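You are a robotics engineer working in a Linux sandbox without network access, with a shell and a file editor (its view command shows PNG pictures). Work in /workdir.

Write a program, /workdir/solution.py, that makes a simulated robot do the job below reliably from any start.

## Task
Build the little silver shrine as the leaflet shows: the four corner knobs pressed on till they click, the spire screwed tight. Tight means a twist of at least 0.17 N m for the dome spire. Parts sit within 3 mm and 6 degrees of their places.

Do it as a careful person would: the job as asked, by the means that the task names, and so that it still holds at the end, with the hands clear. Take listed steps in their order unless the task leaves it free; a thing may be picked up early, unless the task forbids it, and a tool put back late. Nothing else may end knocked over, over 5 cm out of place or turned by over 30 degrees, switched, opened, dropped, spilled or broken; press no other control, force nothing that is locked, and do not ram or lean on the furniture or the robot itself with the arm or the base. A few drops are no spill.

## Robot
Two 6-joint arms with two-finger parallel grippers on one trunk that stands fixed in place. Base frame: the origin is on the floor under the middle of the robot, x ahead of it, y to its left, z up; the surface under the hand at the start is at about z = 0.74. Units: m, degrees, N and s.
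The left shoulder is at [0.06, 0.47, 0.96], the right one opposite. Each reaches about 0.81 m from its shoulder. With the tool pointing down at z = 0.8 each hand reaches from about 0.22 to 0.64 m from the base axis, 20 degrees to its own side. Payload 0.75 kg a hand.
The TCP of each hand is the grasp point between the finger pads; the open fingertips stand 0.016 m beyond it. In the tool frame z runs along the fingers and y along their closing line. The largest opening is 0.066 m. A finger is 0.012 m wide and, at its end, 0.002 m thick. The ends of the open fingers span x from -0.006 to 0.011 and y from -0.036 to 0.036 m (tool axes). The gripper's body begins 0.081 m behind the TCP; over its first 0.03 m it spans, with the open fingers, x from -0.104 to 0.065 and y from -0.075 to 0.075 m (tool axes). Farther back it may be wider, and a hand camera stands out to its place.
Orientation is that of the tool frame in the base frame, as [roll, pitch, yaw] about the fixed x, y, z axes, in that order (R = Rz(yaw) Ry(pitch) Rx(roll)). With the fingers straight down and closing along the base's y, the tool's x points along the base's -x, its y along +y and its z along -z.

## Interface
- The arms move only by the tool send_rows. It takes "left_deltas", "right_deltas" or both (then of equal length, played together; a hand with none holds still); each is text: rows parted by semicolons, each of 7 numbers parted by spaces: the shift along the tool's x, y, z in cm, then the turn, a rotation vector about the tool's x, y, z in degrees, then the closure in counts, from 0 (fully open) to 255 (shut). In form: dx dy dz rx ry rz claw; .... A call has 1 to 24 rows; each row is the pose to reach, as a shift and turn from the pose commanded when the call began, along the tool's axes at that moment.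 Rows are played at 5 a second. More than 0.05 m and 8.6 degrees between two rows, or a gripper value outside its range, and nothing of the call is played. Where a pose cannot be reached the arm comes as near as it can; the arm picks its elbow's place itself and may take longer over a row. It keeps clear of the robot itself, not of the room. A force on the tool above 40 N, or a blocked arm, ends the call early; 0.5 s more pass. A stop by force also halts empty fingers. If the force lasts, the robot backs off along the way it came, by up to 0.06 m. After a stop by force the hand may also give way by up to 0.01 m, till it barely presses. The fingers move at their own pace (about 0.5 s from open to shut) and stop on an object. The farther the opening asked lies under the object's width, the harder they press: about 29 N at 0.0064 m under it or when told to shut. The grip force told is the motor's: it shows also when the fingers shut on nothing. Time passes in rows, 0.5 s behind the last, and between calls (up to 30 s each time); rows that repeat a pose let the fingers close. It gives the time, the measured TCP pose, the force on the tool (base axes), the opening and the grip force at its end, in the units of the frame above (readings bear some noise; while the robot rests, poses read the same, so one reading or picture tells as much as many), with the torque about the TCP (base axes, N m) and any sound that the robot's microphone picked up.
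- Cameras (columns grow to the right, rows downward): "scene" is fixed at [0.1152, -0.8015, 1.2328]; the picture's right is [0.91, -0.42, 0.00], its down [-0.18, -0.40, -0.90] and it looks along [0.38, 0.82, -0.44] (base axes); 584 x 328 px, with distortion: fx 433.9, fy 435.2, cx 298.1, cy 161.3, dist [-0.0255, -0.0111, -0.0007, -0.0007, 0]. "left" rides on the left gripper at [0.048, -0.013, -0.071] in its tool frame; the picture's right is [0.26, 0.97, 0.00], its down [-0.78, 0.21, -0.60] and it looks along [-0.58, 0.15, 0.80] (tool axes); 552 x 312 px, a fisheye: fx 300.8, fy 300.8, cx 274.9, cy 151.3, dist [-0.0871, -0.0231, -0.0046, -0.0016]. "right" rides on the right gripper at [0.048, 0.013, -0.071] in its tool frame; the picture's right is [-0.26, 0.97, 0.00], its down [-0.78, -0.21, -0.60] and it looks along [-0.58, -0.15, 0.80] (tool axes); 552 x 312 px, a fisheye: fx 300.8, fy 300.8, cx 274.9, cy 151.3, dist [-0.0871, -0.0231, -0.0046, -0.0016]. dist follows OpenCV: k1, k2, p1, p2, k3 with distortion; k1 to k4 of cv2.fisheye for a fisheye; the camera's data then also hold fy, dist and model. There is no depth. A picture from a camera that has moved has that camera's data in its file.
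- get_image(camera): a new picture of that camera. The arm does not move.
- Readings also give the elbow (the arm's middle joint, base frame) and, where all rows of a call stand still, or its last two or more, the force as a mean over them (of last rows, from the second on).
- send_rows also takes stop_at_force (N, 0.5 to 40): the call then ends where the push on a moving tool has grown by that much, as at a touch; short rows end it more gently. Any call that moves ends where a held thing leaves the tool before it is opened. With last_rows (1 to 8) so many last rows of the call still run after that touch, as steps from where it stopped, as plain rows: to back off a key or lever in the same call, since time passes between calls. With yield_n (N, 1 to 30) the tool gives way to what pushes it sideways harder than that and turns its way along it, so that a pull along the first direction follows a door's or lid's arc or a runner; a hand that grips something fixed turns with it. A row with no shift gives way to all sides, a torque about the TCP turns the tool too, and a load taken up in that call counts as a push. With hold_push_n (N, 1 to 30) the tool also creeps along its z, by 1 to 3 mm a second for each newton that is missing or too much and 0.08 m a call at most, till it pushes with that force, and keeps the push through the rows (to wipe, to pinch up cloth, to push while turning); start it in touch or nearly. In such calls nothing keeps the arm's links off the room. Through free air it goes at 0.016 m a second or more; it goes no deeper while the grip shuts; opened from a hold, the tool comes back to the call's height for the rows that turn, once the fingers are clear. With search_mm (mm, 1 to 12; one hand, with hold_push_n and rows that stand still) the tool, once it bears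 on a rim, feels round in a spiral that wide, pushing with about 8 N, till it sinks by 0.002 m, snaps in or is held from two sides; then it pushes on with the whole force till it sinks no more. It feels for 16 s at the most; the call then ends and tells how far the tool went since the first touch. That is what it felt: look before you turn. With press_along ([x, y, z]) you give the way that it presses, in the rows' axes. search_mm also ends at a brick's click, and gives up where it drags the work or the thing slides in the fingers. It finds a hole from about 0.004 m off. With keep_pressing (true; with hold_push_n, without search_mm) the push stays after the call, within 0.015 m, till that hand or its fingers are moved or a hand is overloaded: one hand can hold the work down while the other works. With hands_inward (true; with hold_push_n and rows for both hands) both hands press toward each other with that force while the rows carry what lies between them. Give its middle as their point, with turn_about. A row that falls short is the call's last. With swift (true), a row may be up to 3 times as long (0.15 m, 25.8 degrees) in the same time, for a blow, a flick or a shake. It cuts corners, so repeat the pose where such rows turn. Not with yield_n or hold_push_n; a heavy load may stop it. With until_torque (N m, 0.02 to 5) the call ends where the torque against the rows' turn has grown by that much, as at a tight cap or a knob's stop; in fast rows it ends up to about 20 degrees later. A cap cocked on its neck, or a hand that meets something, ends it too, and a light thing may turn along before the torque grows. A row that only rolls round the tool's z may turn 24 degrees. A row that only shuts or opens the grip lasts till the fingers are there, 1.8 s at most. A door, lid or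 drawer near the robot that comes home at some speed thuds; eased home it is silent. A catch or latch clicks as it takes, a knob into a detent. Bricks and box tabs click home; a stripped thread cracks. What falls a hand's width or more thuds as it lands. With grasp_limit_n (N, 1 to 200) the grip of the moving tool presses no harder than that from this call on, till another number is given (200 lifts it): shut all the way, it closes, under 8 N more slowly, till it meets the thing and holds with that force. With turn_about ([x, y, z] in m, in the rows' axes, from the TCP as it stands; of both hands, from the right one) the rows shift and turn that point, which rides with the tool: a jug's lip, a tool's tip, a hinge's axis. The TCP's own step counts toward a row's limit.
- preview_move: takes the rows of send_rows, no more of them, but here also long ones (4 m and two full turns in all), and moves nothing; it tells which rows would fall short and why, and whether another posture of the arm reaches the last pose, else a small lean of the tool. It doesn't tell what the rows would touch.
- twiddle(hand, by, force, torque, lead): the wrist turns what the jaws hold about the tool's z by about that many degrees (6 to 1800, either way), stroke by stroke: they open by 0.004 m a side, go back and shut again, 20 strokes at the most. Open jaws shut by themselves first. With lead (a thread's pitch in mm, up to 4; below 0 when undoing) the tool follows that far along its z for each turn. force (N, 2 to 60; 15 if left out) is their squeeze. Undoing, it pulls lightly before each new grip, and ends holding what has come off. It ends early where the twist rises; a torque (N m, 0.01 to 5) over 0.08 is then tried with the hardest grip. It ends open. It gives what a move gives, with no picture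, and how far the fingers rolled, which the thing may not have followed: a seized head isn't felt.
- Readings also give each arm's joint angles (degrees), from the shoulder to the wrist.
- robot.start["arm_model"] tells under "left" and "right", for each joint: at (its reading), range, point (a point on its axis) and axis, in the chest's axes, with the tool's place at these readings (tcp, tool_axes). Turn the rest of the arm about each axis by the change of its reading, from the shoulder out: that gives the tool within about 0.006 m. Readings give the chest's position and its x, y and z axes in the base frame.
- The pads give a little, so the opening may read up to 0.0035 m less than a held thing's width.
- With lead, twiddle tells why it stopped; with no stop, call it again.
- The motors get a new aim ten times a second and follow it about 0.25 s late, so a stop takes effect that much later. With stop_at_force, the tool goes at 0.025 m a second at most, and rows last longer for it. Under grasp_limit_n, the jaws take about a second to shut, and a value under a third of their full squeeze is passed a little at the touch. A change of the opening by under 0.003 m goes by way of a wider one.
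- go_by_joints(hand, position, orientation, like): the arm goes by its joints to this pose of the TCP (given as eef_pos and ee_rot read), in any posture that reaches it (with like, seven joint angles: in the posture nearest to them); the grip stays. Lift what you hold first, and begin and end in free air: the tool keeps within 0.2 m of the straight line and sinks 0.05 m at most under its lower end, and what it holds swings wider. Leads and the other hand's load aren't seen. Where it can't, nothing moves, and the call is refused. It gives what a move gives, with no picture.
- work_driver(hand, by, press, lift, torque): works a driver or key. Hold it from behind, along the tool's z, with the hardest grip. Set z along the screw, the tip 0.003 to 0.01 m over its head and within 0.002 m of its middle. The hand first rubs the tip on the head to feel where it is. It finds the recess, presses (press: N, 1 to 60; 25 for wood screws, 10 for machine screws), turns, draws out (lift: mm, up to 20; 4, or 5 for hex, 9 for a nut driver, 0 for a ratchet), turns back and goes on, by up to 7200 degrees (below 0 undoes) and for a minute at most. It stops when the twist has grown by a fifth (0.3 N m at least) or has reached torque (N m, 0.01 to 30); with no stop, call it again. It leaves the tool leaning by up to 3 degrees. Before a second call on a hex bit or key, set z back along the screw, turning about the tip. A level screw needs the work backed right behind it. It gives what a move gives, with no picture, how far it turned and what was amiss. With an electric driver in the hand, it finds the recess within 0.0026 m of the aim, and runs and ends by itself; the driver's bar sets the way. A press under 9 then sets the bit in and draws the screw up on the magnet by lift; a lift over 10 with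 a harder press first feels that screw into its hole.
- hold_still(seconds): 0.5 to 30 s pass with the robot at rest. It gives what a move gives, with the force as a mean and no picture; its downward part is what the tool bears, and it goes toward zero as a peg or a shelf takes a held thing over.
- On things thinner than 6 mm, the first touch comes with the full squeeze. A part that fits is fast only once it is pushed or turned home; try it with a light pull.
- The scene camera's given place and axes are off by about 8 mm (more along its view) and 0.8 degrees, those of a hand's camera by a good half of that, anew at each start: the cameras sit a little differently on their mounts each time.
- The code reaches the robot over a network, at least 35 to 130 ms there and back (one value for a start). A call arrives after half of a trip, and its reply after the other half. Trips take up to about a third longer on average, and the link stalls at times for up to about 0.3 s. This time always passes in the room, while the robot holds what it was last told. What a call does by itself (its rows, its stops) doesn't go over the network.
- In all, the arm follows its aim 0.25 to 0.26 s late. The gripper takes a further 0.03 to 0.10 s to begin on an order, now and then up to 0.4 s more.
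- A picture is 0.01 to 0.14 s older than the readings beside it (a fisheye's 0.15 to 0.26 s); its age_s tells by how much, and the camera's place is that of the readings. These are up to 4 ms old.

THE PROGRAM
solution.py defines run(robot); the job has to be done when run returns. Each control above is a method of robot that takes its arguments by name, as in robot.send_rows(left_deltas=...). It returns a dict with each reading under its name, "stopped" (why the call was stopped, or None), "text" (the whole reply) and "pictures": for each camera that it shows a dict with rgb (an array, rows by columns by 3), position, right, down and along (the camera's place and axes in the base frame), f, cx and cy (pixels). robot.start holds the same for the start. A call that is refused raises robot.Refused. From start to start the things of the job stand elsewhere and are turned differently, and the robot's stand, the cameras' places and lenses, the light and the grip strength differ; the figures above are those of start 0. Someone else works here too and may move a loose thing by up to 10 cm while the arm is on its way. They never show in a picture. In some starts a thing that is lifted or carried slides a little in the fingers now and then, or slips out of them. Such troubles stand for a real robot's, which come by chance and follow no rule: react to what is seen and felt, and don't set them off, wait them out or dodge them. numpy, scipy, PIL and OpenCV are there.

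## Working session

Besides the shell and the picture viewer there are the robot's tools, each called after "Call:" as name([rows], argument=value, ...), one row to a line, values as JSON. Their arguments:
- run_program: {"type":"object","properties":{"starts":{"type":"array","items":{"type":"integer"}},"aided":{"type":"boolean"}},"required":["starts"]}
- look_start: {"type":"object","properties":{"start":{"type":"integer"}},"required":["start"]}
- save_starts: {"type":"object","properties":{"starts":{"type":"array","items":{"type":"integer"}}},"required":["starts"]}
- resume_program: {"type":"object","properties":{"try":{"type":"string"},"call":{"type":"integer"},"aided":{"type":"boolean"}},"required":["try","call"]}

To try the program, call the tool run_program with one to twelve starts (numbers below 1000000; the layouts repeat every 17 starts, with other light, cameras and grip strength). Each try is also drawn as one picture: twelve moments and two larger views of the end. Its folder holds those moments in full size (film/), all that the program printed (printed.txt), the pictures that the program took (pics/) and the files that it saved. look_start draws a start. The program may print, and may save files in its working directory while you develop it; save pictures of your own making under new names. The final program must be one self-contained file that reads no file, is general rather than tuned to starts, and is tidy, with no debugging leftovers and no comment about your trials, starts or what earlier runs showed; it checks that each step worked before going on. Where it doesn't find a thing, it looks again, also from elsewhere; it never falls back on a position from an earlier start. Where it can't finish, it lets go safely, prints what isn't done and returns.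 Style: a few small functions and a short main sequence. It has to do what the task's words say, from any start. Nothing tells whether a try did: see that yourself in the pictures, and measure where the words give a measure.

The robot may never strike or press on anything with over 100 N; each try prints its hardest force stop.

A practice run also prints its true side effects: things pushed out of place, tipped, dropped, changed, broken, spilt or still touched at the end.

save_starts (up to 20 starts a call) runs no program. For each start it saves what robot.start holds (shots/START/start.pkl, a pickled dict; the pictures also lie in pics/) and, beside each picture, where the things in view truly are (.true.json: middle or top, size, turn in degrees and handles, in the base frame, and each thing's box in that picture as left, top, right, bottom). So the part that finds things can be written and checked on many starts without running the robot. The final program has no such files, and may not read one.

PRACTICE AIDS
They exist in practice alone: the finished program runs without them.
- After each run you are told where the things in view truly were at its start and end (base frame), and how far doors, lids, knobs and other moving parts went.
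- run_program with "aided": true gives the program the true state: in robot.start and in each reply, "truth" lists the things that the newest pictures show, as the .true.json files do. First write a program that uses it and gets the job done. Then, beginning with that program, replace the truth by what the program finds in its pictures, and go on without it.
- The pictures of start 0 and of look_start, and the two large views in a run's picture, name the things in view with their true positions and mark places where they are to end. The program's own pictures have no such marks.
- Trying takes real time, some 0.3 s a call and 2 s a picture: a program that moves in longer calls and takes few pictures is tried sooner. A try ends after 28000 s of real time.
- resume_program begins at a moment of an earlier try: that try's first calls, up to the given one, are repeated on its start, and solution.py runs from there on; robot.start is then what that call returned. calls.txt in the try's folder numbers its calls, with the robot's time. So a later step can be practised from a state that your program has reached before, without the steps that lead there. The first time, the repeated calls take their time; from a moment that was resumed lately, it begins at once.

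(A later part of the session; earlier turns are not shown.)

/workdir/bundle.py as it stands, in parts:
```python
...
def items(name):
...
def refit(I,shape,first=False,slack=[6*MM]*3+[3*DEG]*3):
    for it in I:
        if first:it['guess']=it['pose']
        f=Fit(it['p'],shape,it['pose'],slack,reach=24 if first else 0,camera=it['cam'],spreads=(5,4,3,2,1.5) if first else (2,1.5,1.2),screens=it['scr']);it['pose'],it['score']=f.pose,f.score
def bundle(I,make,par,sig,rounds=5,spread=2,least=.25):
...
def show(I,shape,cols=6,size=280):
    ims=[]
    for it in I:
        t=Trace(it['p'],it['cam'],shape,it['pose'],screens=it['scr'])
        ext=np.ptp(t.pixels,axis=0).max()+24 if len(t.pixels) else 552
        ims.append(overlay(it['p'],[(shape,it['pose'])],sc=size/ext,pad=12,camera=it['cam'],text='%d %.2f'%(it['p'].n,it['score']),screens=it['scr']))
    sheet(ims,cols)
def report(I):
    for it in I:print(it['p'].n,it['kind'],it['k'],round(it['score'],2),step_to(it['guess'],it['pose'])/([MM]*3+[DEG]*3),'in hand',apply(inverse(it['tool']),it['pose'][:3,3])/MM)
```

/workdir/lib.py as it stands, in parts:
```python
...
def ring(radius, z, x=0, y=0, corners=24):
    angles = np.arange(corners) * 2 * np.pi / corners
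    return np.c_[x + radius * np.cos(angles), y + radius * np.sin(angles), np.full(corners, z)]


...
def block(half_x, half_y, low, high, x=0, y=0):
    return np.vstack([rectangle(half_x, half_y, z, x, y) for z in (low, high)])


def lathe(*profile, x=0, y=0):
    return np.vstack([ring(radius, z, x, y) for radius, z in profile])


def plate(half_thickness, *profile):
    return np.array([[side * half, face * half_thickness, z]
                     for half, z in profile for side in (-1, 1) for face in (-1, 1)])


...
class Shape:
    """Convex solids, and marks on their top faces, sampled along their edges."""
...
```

View /workdir/v/a.png

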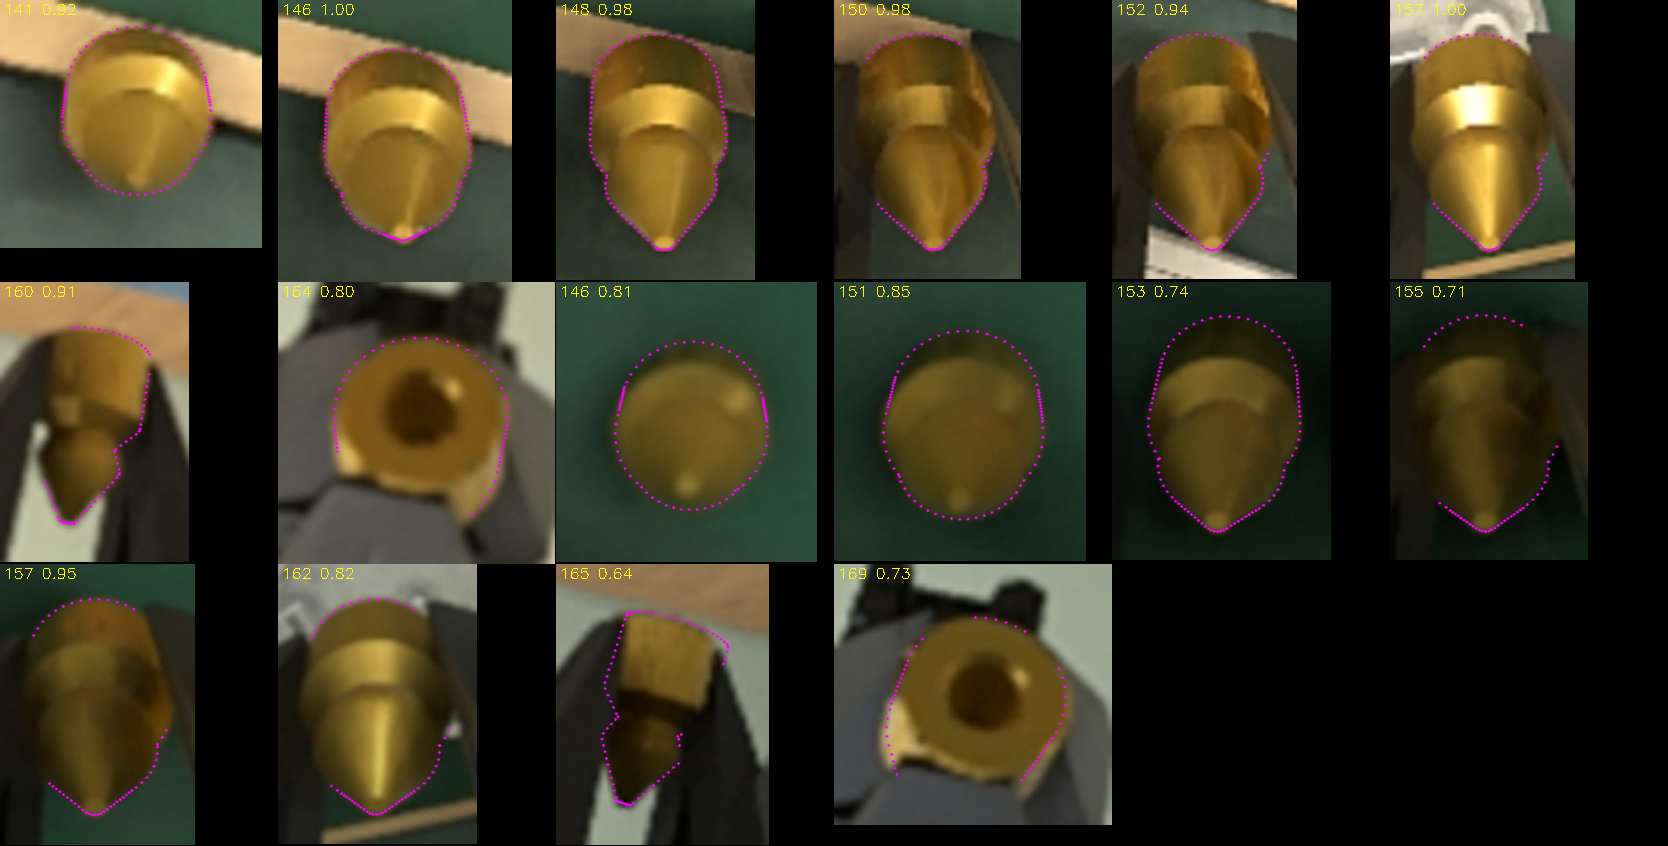

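```bash
cd /workdir; export OMP_NUM_THREADS=1; cat > m_all.py <<'E'
from bundle import *
import sys,shutil
M={}
def spire(r0,z1,z2,rn,rb,zb,zt,rt):return Shape('gold',[lathe((r0,0),(r0,z1),(rn,z2)),lathe((rn,z2),(rb,zb),(rt,zt))],spacing=1.5)
M['spire']=spire,dict(r0=12.4,z1=12,z2=16,rn=6,rb=10,zb=24,zt=50,rt=.8),dict(r0=.2,z1=2,z2=2,rn=1,rb=1,zb=2,zt=.2,rt=.5)
def seat(r0,z0,rw,zw,r1,z1,z2,r2,zt):return Shape('gold',[lathe((r0,0),(r0,z0),(rw,zw)),lathe((rw,zw),(r1,z1),(r1,z2),(r2,zt))],[ring(r2,zt)],spacing=2)
M['seat']=seat,dict(r0=20.5,z0=4,rw=16,zw=7,r1=20.5,z1=13,z2=16,r2=16.5,zt=20),dict(r0=.5,z0=1,rw=1,zw=1,r1=.3,z1=1,z2=1,r2=1,zt=.2)
def dome(r0,r1,z1,r2,z2,r3,z3,rn,zn,rt,zt,rh):return Shape('silver',[lathe((r0,0),(r1,z1),(r2,z2),(r3,z3),(rn,zn)),lathe((rn,zn),(rt,zt))],[ring(rt,zt),ring(rh,zt)],spacing=2)
M['dome']=dome,dict(r0=24.5,r1=27.3,z1=7,r2=26,z2=16,r3=19,z3=27,rn=11.5,zn=34,rt=10.5,zt=38,rh=3),dict(r0=1,r1=.3,z1=2,r2=1,r3=2,rn=1,zn=2,rt=1,zt=.2,rh=.5)
def pillar(rp,zp,rf,zf,rs,zc,rc,zc2,zt,rn,zn,ze):return Shape('silver',[lathe((rp,0),(rp,zp)),lathe((rf,zp),(rf,zf),(rs,zf+2)),lathe((rs,zf),(rs,zc)),lathe((rs,zc),(rc,zc2),(rc,zt)),lathe((rn,zt),(rn,zn),(1.2,ze))],[ring(rc,zt)],spacing=1.5)
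M['pillar']=pillar,dict(rp=5,zp=11,rf=9.5,zf=15,rs=7.7,zc=92,rc=9.5,zc2=96,zt=100,rn=2.9,zn=112,ze=114),dict(rp=.5,zp=2,rf=.3,zf=2,rs=.5,zc=3,rc=.2,zc2=3,zt=3,rn=.5,zn=2,ze=.2)
def panel(wt,zs,w,z1,w2,z2,zt,t):return Shape('gold',[plate(t,(wt,0),(wt,zs)),plate(t,(w,zs),(w,z1),(w2,z2),(0,zt))],spacing=2)
M['panel']=panel,dict(wt=20,zs=11,w=29,z1=55,w2=19,z2=74,zt=87,t=2),dict(wt=1,zs=2,w=.3,z1=4,w2=3,z2=3,zt=.3,t=.2)
def railing(wt,zs,w,z1,zt,t):return Shape('gold',[plate(t,(wt,0),(wt,zs)),plate(t,(w,zs),(w,z1),(0,zt))],spacing=1.5)
M['railing']=railing,dict(wt=13,zs=11,w=22,z1=35,zt=45,t=2),dict(wt=1,zs=2,w=.3,z1=4,zt=.3,t=.2)
def roof(hx,hy,t,rd,zd,rs,zs,rh,cx,cy):return Shape('silver',[block(hx,hy,0,t),lathe((rd,t),(rd,zd)),lathe((rs,zd),(rs,zs))],[ring(rh,t,x*cx,y*cy) for x in(-1,1) for y in(-1,1)]+[ring(rd,zd)],spacing=2.5)
M['roof']=roof,dict(hx=66,hy=56,t=4,rd=25.3,zd=18,rs=2.6,zs=69,rh=3.7,cx=47,cy=37),dict(hx=.3,hy=.3,t=1,rd=.5,zd=3,rs=.5,zs=.3,rh=.5,cx=.3,cy=.3)
for name in sys.argv[1:]:
    make,par,sig=M[name];I=items(name);I=[i for i in I if not(i['kind']=='held' and i['k']>0)];refit(I,make(**par),True)
    print(name);par=bundle(I,make,par,sig,rounds=6,least=.2);show(I,make(**par),size=300);report(I);shutil.copy('v/a.png',f'v/{name}.png')
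E
(python3 m_all.py spire seat dome pillar > /tmp/m1.txt 2>&1; ) ; python3 m_all.py panel railing roof > /tmp/m2.txt 2>&1; cat /tmp/m1.txt /tmp/m2.txt | grep -v '^[0-4] ' | cut -c1-170
```

```text
spire
5 0.799 {'r0': 12.8, 'z1': 13.1, 'z2': 15.3, 'rn': 6.5, 'rb': 10.9, 'zb': 24.3, 'zt': 50.1, 'rt': 1.0}
179 own 0 0.96 [-0.13  2.4  -0.57  0.57  1.2   0.35] in hand [32.18  3.6  83.32]
184 own 1 0.96 [ 0.06  2.27  1.02 -0.06  0.34 -1.12] in hand [18.32  3.09 50.06]
186 own 2 0.87 [-0.39  2.4   1.52  0.08  0.35 -3.13] in hand [ 6.77  0.94 17.45]
188 own 3 0.83 [-0.84  0.36  1.87 -0.95  0.74  0.77] in hand [ 7.23  0.09 16.76]
190 own 4 0.84 [-0.82  0.31  1.79 -0.85  0.96  0.94] in hand [ 7.27  0.06 16.85]
194 side 0 0.37 [ 1.66  3.24  1.51  2.44 -4.65 -1.04] in hand [ 5.4   3.56 17.3 ]
195 held 0 0.89 [-0.2  -0.1   1.88 -0.59  1.    1.59] in hand [ 7.26  0.22 16.94]
198 side 1 0.51 [ 1.97 -5.12  0.78 -1.5  -3.06 -0.83] in hand [ 1.75  1.75 18.06]
202 side 2 0.71 [-1.35  2.46 -0.43  0.42  1.    0.16] in hand [ 8.4   1.94 16.89]
184 own 0 0.85 [-0.56 -1.06  1.5   0.2   0.39  0.78] in hand [ 0.73 -0.87 85.13]
189 own 1 0.87 [-0.08 -1.12  1.51 -0.04  0.25 -3.28] in hand [ 1.24 -1.42 54.9 ]
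191 own 2 0.84 [ 0.18 -1.32  2.05  0.45  0.23 -1.3 ] in hand [-1.95  0.36 17.03]
193 own 3 0.82 [ 0.96 -1.08  1.52 -0.3   0.3   0.17] in hand [-1.58 -0.38 17.11]
195 own 4 0.91 [ 0.94 -1.07  0.93 -1.09  1.12 -2.09] in hand [-1.58 -0.35 17.7 ]
199 side 0 0.66 [ 0.87 -0.41  3.83 -0.89 -0.16 -0.09] in hand [-2.9   0.58 14.8 ]
200 held 0 0.91 [-0.25 -1.4   1.43 -0.02  0.1   0.15] in hand [-1.78 -0.4  17.2 ]
203 side 1 0.84 [ 2.42  0.6   3.73 -1.93 -0.7  -0.28] in hand [-3.   -1.36 14.93]
207 side 2 0.71 [-2.74 -1.11 -0.48 -0.31 -0.46  0.69] in hand [ 0.67 -0.01 17.87]
seat
5 0.655 {'r0': 20.8, 'z0': 3.0, 'rw': 15.9, 'zw': 7.0, 'r1': 21.3, 'z1': 12.9, 'z2': 16.0, 'r2': 17.2, 'zt': 20.1}
217 own 0 0.8 [ 0.39 -0.41  1.26  0.49 -1.73  3.22] in hand [-0.69 -3.27 87.28]
222 own 1 0.65 [ 0.52 -0.32  2.26  0.89 -2.33  3.43] in hand [ 0.08 -0.72 54.74]
224 own 2 0.62 [ 0.22 -0.5   2.68  0.88 -3.4  -0.47] in hand [-1.55 -1.24 14.88]
226 own 3 0.63 [-0.24  1.23  2.91  0.81 -3.5   1.92] in hand [-1.93 -0.34 14.55]
228 own 4 0.62 [-0.11  1.26  2.57  0.85 -3.53  2.65] in hand [-2.03 -0.37 14.88]
232 side 0 0.72 [  4.06 -11.3    0.26   1.5    0.31  -0.37] in hand [ -5.52 -12.78  17.29]
233 held 0 0.62 [-0.81  1.51  4.25 -0.79 -1.91 -2.75] in hand [-0.65 -0.01 13.2 ]
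236 side 1 0.69 [ 0.33 -0.62  3.04  0.23 -0.69  1.02] in hand [-0.85 -1.92 14.42]
240 side 2 0.76 [ 2.13 -3.65  6.72  5.77  9.17 16.41] in hand [-3.36  2.43 10.82]
222 own 0 0.73 [-2.78  0.21  2.19 -2.16 -1.07 -2.76] in hand [ 2.46  1.05 88.23]
227 own 1 0.68 [-2.47  0.46  2.48 -1.95 -2.2  -1.77] in hand [ 1.8  -0.24 52.42]
229 own 2 0.69 [-2.47  0.64  3.55 -2.42 -2.94 -2.39] in hand [-0.59 -1.6  15.  ]
231 own 3 0.66 [-3.1   0.02  3.4  -2.82 -2.99  0.56] in hand [-0.5   0.39 14.82]
233 own 4 0.54 [-3.43  0.49  3.55 -1.75 -2.46  1.13] in hand [ 0.11  0.48 14.7 ]
237 side 0 0.55 [-0.89 -1.94  1.9  -2.82 -0.87  0.39] in hand [-1.74  0.73 16.3 ]
238 held 0 0.67 [-3.41 -2.88  4.54 -0.51 -2.5  -2.89] in hand [ 0.79 -0.19 13.66]
241 side 1 0.69 [ 1.42  1.89  3.97  0.   -0.56  0.5 ] in hand [-0.85  4.26 14.26]
245 side 2 0.7 [-1.75 -0.14  4.83 -2.04  4.51 -0.14] in hand [-0.87 -1.59 15.91]
dome
5 0.445 {'r0': 25.3, 'r1': 28.3, 'z1': 5.7, 'r2': 28.2, 'r3': 20.8, 'rn': 11.7, 'zn': 33.5, 'rt': 11.1, 'zt': 38.1, 'rh': 3.5}
255 own 0 0.57 [-1.45 -0.67  3.2  -0.88 -0.67 -0.98] in hand [-0.05 -0.89 87.58]
260 own 1 0.46 [-0.65 -0.99  3.13 -1.51 -1.41 -0.82] in hand [ 1.26 -0.74 53.54]
262 own 2 0.5 [-1.67  0.34  2.86 -0.24 -0.4   0.52] in hand [ 0.54 -0.78 16.33]
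264 own 3 0.51 [ 0.24  0.3   3.24  0.05 -2.43 -1.6 ] in hand [-0.31  0.76 15.54]
266 own 4 0.49 [-0.16  0.71  3.44  0.39 -2.04  2.43] in hand [ 0.25  0.62 15.34]
270 side 0 0.23 [-3.69 -4.85 -4.98 -4.37 -4.72 -0.15] in hand [ 3.22 -4.47 23.77]
271 held 0 0.53 [-0.1  -0.57  3.51  0.83 -1.62 -1.95] in hand [-0.31 -0.17 15.27]
274 side 1 0.26 [ 4.76 -1.98 -8.11 -1.53 -2.   -0.42] in hand [-2.92  4.82 26.95]
278 side 2 0.2 [-9.3   8.77 11.43 -0.02  0.42 -1.76] in hand [ 9.48 -5.5   6.1 ]
260 own 0 0.65 [-1.66 -1.19  2.37  0.89 -0.3  -0.92] in hand [ 2.24 -0.78 86.96]
265 own 1 0.5 [-1.06 -1.62  2.22  1.23 -1.27  1.79] in hand [ 0.46 -0.8  51.61]
267 own 2 0.45 [-1.61 -1.04  2.04  1.84  0.43  2.99] in hand [ 1.13 -0.2  16.27]
269 own 3 0.5 [-3.02 -1.1   2.37  0.66  0.48 -0.96] in hand [ 1.85  0.2  15.94]
271 own 4 0.54 [-2.58 -1.16  2.24  0.45 -0.13 -1.73] in hand [ 1.73 -0.22 16.08]
275 side 0 0.49 [ 2.15 -7.95  2.95 -5.01  6.24 -0.09] in hand [ -2.62 -10.01  15.36]
276 held 0 0.56 [-2.62  2.22  2.36  0.63 -0.08 -1.46] in hand [ 2.14  0.17 15.92]
279 side 1 0.49 [ 0.14 14.95  2.05  9.69  2.19  0.33] in hand [-15.35  -0.3   16.36]
283 side 2 0.31 [-3.46  2.09  2.32  0.56  0.79 -0.93] in hand [ 3.    0.99 18.93]
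pillar
5 0.63 {'rp': 5.1, 'zp': 10.2, 'rf': 9.7, 'zf': 15.1, 'rs': 7.4, 'zc': 90.4, 'rc': 9.9, 'zc2': 94.5, 'zt': 99.0, 'rn': 3.0, 'zn': 111.2, 'ze': 114.1}
32 own 0 0.95 [ 0.6  -1.1  -0.49 -0.55  0.42 -0.16] in hand [ -0.38   0.78 166.49]
34 own 1 0.87 [ 0.24 -0.75  0.22 -0.4   0.56  1.36] in hand [  0.27  -1.65 132.67]
36 own 2 0.79 [ 0.21 -0.68  1.53 -0.5   0.5   2.33] in hand [ 0.37  1.42 96.46]
38 own 3 0.68 [ 0.28 -0.52  1.24 -0.2   1.53  1.13] in hand [ 1.48  1.12 96.53]
40 own 4 0.75 [1.66 0.04 1.79 0.31 0.49 1.87] in hand [-0.01  0.82 95.98]
44 side 0 0.41 [ 2.04  1.69  6.18  1.28 -0.34 -1.14] in hand [-0.63  3.4  91.58]
45 held 0 0.69 [ 1.43 -1.15  1.58  0.4   0.34  0.68] in hand [-0.01  0.56 96.18]
48 side 1 0.45 [-2.3   5.01  4.92  2.13  0.84 -0.36] in hand [-3.49  4.12 92.79]
52 side 2 0.39 [ 1.48 -4.96  3.23  0.92  0.09  0.61] in hand [-0.06  2.   91.85]
32 own 0 0.89 [ 1.55 -0.11  0.35  0.26  0.47  0.17] in hand [ -1.19  -2.71 165.96]
37 own 1 0.82 [ 1.42 -0.1   0.6   0.3   0.65 -0.17] in hand [ -1.57  -1.   131.87]
39 own 2 0.67 [ 1.81 -0.38  1.6   0.18  0.58 -1.11] in hand [-1.02 -2.65 97.35]
41 own 3 0.58 [ 2.01 -0.48  1.68 -1.16 -0.4   0.07] in hand [-1.38 -2.65 96.87]
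43 own 4 0.58 [ 2.75  0.17  1.44 -0.83 -0.75  1.31] in hand [-2.38 -2.52 97.13]
47 side 0 0.39 [ 3.94  2.62  4.78  2.1  -0.56 -0.38] in hand [-3.93  1.49 93.78]
48 held 0 0.49 [ 2.35 -1.58  1.67 -1.17 -0.19  0.6 ] in hand [-2.35 -2.7  96.9 ]
51 side 1 0.46 [ 4.03  4.39  4.22  2.33 -0.69 -0.76] in hand [-4.77 -4.73 94.37]
55 side 2 0.49 [-0.15 -4.07 -0.83 -1.42 -0.04  0.58] in hand [ 0.16 -3.9  95.47]
panel
5 0.662 {'wt': 20.0, 'zs': 13.2, 'w': 29.0, 'z1': 53.7, 'w2': 22.3, 'z2': 71.7, 'zt': 87.0, 't': 1.8}
67 own 0 0.72 [ 1.19  2.77 -1.45  1.5  -0.63  0.77] in hand [ -3.02  -1.01 146.36]
70 own 1 0.6 [-0.45  0.42 -0.35  0.08  0.49  0.65] in hand [ -0.5    0.67 113.02]
72 own 2 0.64 [-0.83 -0.44  1.17 -0.2   0.21  0.37] in hand [-0.41  0.07 75.16]
74 own 3 0.69 [-0.65 -0.36 -0.48 -0.36  0.3   0.17] in hand [-0.5  -0.22 76.41]
76 own 4 0.79 [-1.64 -0.44 -0.72 -0.08  0.65  1.26] in hand [-0.41  0.77 76.66]
80 side 0 0.88 [0.43 1.22 3.37 0.51 0.18 0.24] in hand [-1.27  0.36 72.55]
81 held 0 0.54 [ 0.18  0.46 -5.75  0.68  0.41  0.  ] in hand [-1.04 -0.39 81.67]
84 side 1 0.51 [-0.35 -4.98  2.57 -0.67  0.56  0.17] in hand [ 4.15 -0.5  73.39]
88 side 2 0.82 [ 0.12 -2.13  3.28  0.41  0.71  0.29] in hand [-1.    0.91 72.43]
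70 own 0 0.66 [0.64 0.03 5.93 1.45 0.37 1.19] in hand [  1.34  -1.56 141.13]
75 own 1 0.51 [ 1.23  2.64 -0.27  1.69  0.56  1.25] in hand [ -2.65  -1.79 111.81]
77 own 2 0.54 [1.17 1.61 1.   1.21 0.22 1.12] in hand [-3.71 -1.63 74.33]
79 own 3 0.43 [ 0.76  0.99  2.35  1.77 -0.14 -0.34] in hand [-3.35  0.09 72.72]
81 own 4 0.71 [ 0.36  0.8   3.09  1.34 -0.24  0.55] in hand [-3.17  0.51 71.97]
85 side 0 0.91 [ 1.96  0.81  3.85 -1.57 -0.89 -0.95] in hand [-4.35  1.69 71.23]
86 held 0 0.51 [ 1.05 -1.34 -2.02 -0.03 -0.9  -1.  ] in hand [-3.41 -0.51 77.08]
89 side 1 0.67 [ 6.89 -0.1  -9.72 -0.2  -0.15  8.55] in hand [-2.45 -6.08 84.76]
93 side 2 0.85 [-0.9  -1.58 -1.75 -0.13  1.03  1.04] in hand [-1.48 -1.46 74.59]
railing
5 0.723 {'wt': 13.0, 'zs': 13.1, 'w': 22.0, 'z1': 36.0, 'zt': 45.3, 't': 1.7}
103 own 0 0.87 [ 0.44 -0.68 -0.17 -1.6  -0.97  0.3 ] in hand [ -0.15  -0.58 109.82]
108 own 1 0.73 [ 0.33 -1.49  0.65 -2.99 -1.09  0.15] in hand [ 2.54 -1.13 75.64]
110 own 2 0.6 [-0.7  -0.29  0.61 -0.09  0.18  0.38] in hand [ 0.73 -0.05 39.42]
112 own 3 0.7 [ 0.13 -2.01  0.58 -1.95 -0.06 -5.33] in hand [ 1.83 -1.92 37.17]
114 own 4 0.63 [-1.56 -0.31 -0.83 -0.69  0.36  0.19] in hand [ 0.13 -0.24 38.58]
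118 side 0 0.87 [-0.11  1.64  2.58  1.03  0.16 -0.53] in hand [-0.05 -0.17 35.16]
119 held 0 0.53 [ 0.09  0.57  0.45 -1.04 -1.77 -2.17] in hand [-0.27 -1.23 37.29]
122 side 1 0.83 [-4.57  2.28  4.25  0.03  0.85  4.18] in hand [-1.68  3.01 33.41]
126 side 2 0.73 [-0.67 -0.9   3.74  0.13  0.26  0.29] in hand [ 0.5  1.  35.1]
108 own 0 0.79 [ 2.15  2.09 -0.24  1.08  0.92  1.13] in hand [ -3.18  -1.55 109.17]
113 own 1 0.74 [2.5  1.22 0.21 0.43 0.4  1.05] in hand [-1.74 -1.73 76.27]
115 own 2 0.55 [ 2.95  1.51  1.65  1.24 -0.92  1.53] in hand [-1.41 -3.27 38.37]
117 own 3 0.61 [  4.73   3.79 -10.02  -0.66  -1.73  -0.94] in hand [-3.74 -3.51 49.82]
119 own 4 0.73 [ 2.15  1.11 -4.23 -0.6   0.7  -2.2 ] in hand [-1.12 -1.04 43.95]
123 side 0 0.83 [ 1.1   1.33  2.88 -0.61 -0.8  -0.9 ] in hand [-1.09  2.47 36.85]
124 held 0 0.48 [ 1.97 -3.28 -3.84 -1.55 -1.68 -2.79] in hand [-1.97 -2.11 43.58]
127 side 1 0.9 [-1.75  9.16  4.63  0.02 -0.06  4.25] in hand [-8.65  4.4  34.93]
131 side 2 0.84 [-1.62  0.47 -1.4  -1.18  0.69  0.28] in hand [ 1.62  0.14 40.83]
roof
5 0.643 {'hx': 66.2, 'hy': 56.2, 't': 4.6, 'rd': 26.0, 'zd': 18.7, 'rs': 2.8, 'zs': 68.9, 'rh': 4.1, 'cx': 47.1, 'cy': 37.1}
291 own 0 0.86 [-1.56  1.47  2.11  0.25 -0.5   0.12] in hand [ 0.83  1.06 88.17]
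296 own 1 0.76 [-1.65  2.03  2.59  0.12 -0.32  0.03] in hand [ 2.11  0.61 55.95]
298 own 2 0.71 [-1.47  1.82  2.09 -0.3  -0.17  0.1 ] in hand [ 1.37  0.53 21.03]
300 own 3 0.76 [-1.81  1.39  2.1  -0.27 -0.08  0.39] in hand [ 1.5  -0.04 21.01]
302 own 4 0.75 [-1.74  1.34  2.16 -0.47 -0.38  0.47] in hand [ 1.46 -0.01 21.  ]
306 side 0 0.67 [-1.69 -0.53  1.72 -0.2  -0.36  0.19] in hand [ 0.94 -0.2  21.39]
307 held 0 0.46 [-0.27  1.79 -0.23  1.25  0.39  0.58] in hand [-0.49  2.1  23.36]
310 side 1 0.57 [ 1.02  1.53  0.94 -0.45 -0.08  0.1 ] in hand [ 0.76  1.33 22.16]
314 side 2 0.51 [-2.64 -0.09 -0.55 -1.08  0.18 -0.23] in hand [ 1.88  0.75 23.46]
298 own 0 0.83 [-3.2   2.64  1.65 -0.14 -0.06  0.96] in hand [ 2.21  2.73 85.26]
303 own 1 0.8 [-3.15  2.62  1.79 -0.27  0.02  0.88] in hand [ 5.19  0.69 56.32]
305 own 2 0.7 [-3.1   2.6   1.76 -0.4   0.05  0.82] in hand [ 3.57  0.76 21.06]
307 own 3 0.74 [-4.08  1.07  1.67 -0.4   0.11  1.21] in hand [ 3.61  0.04 21.03]
309 own 4 0.72 [-4.07  1.05  1.81 -0.46 -0.04  1.25] in hand [ 3.66  0.07 20.99]
313 side 0 0.36 [-6.3   9.11  2.69  0.85 -2.33 -0.29] in hand [ 6.18 11.12 19.94]
314 held 0 0.46 [-2.08 -0.76  0.02 -0.06  0.68  2.6 ] in hand [ 1.97  1.26 22.68]
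317 side 1 0.59 [ 0.82  2.32  4.42  0.5  -0.25  0.96] in hand [ 2.24  2.82 18.29]
321 side 2 0.51 [-1.63 -4.    4.35 -0.05  0.01 -0.44] in hand [ 1.5  -3.77 23.92]
```

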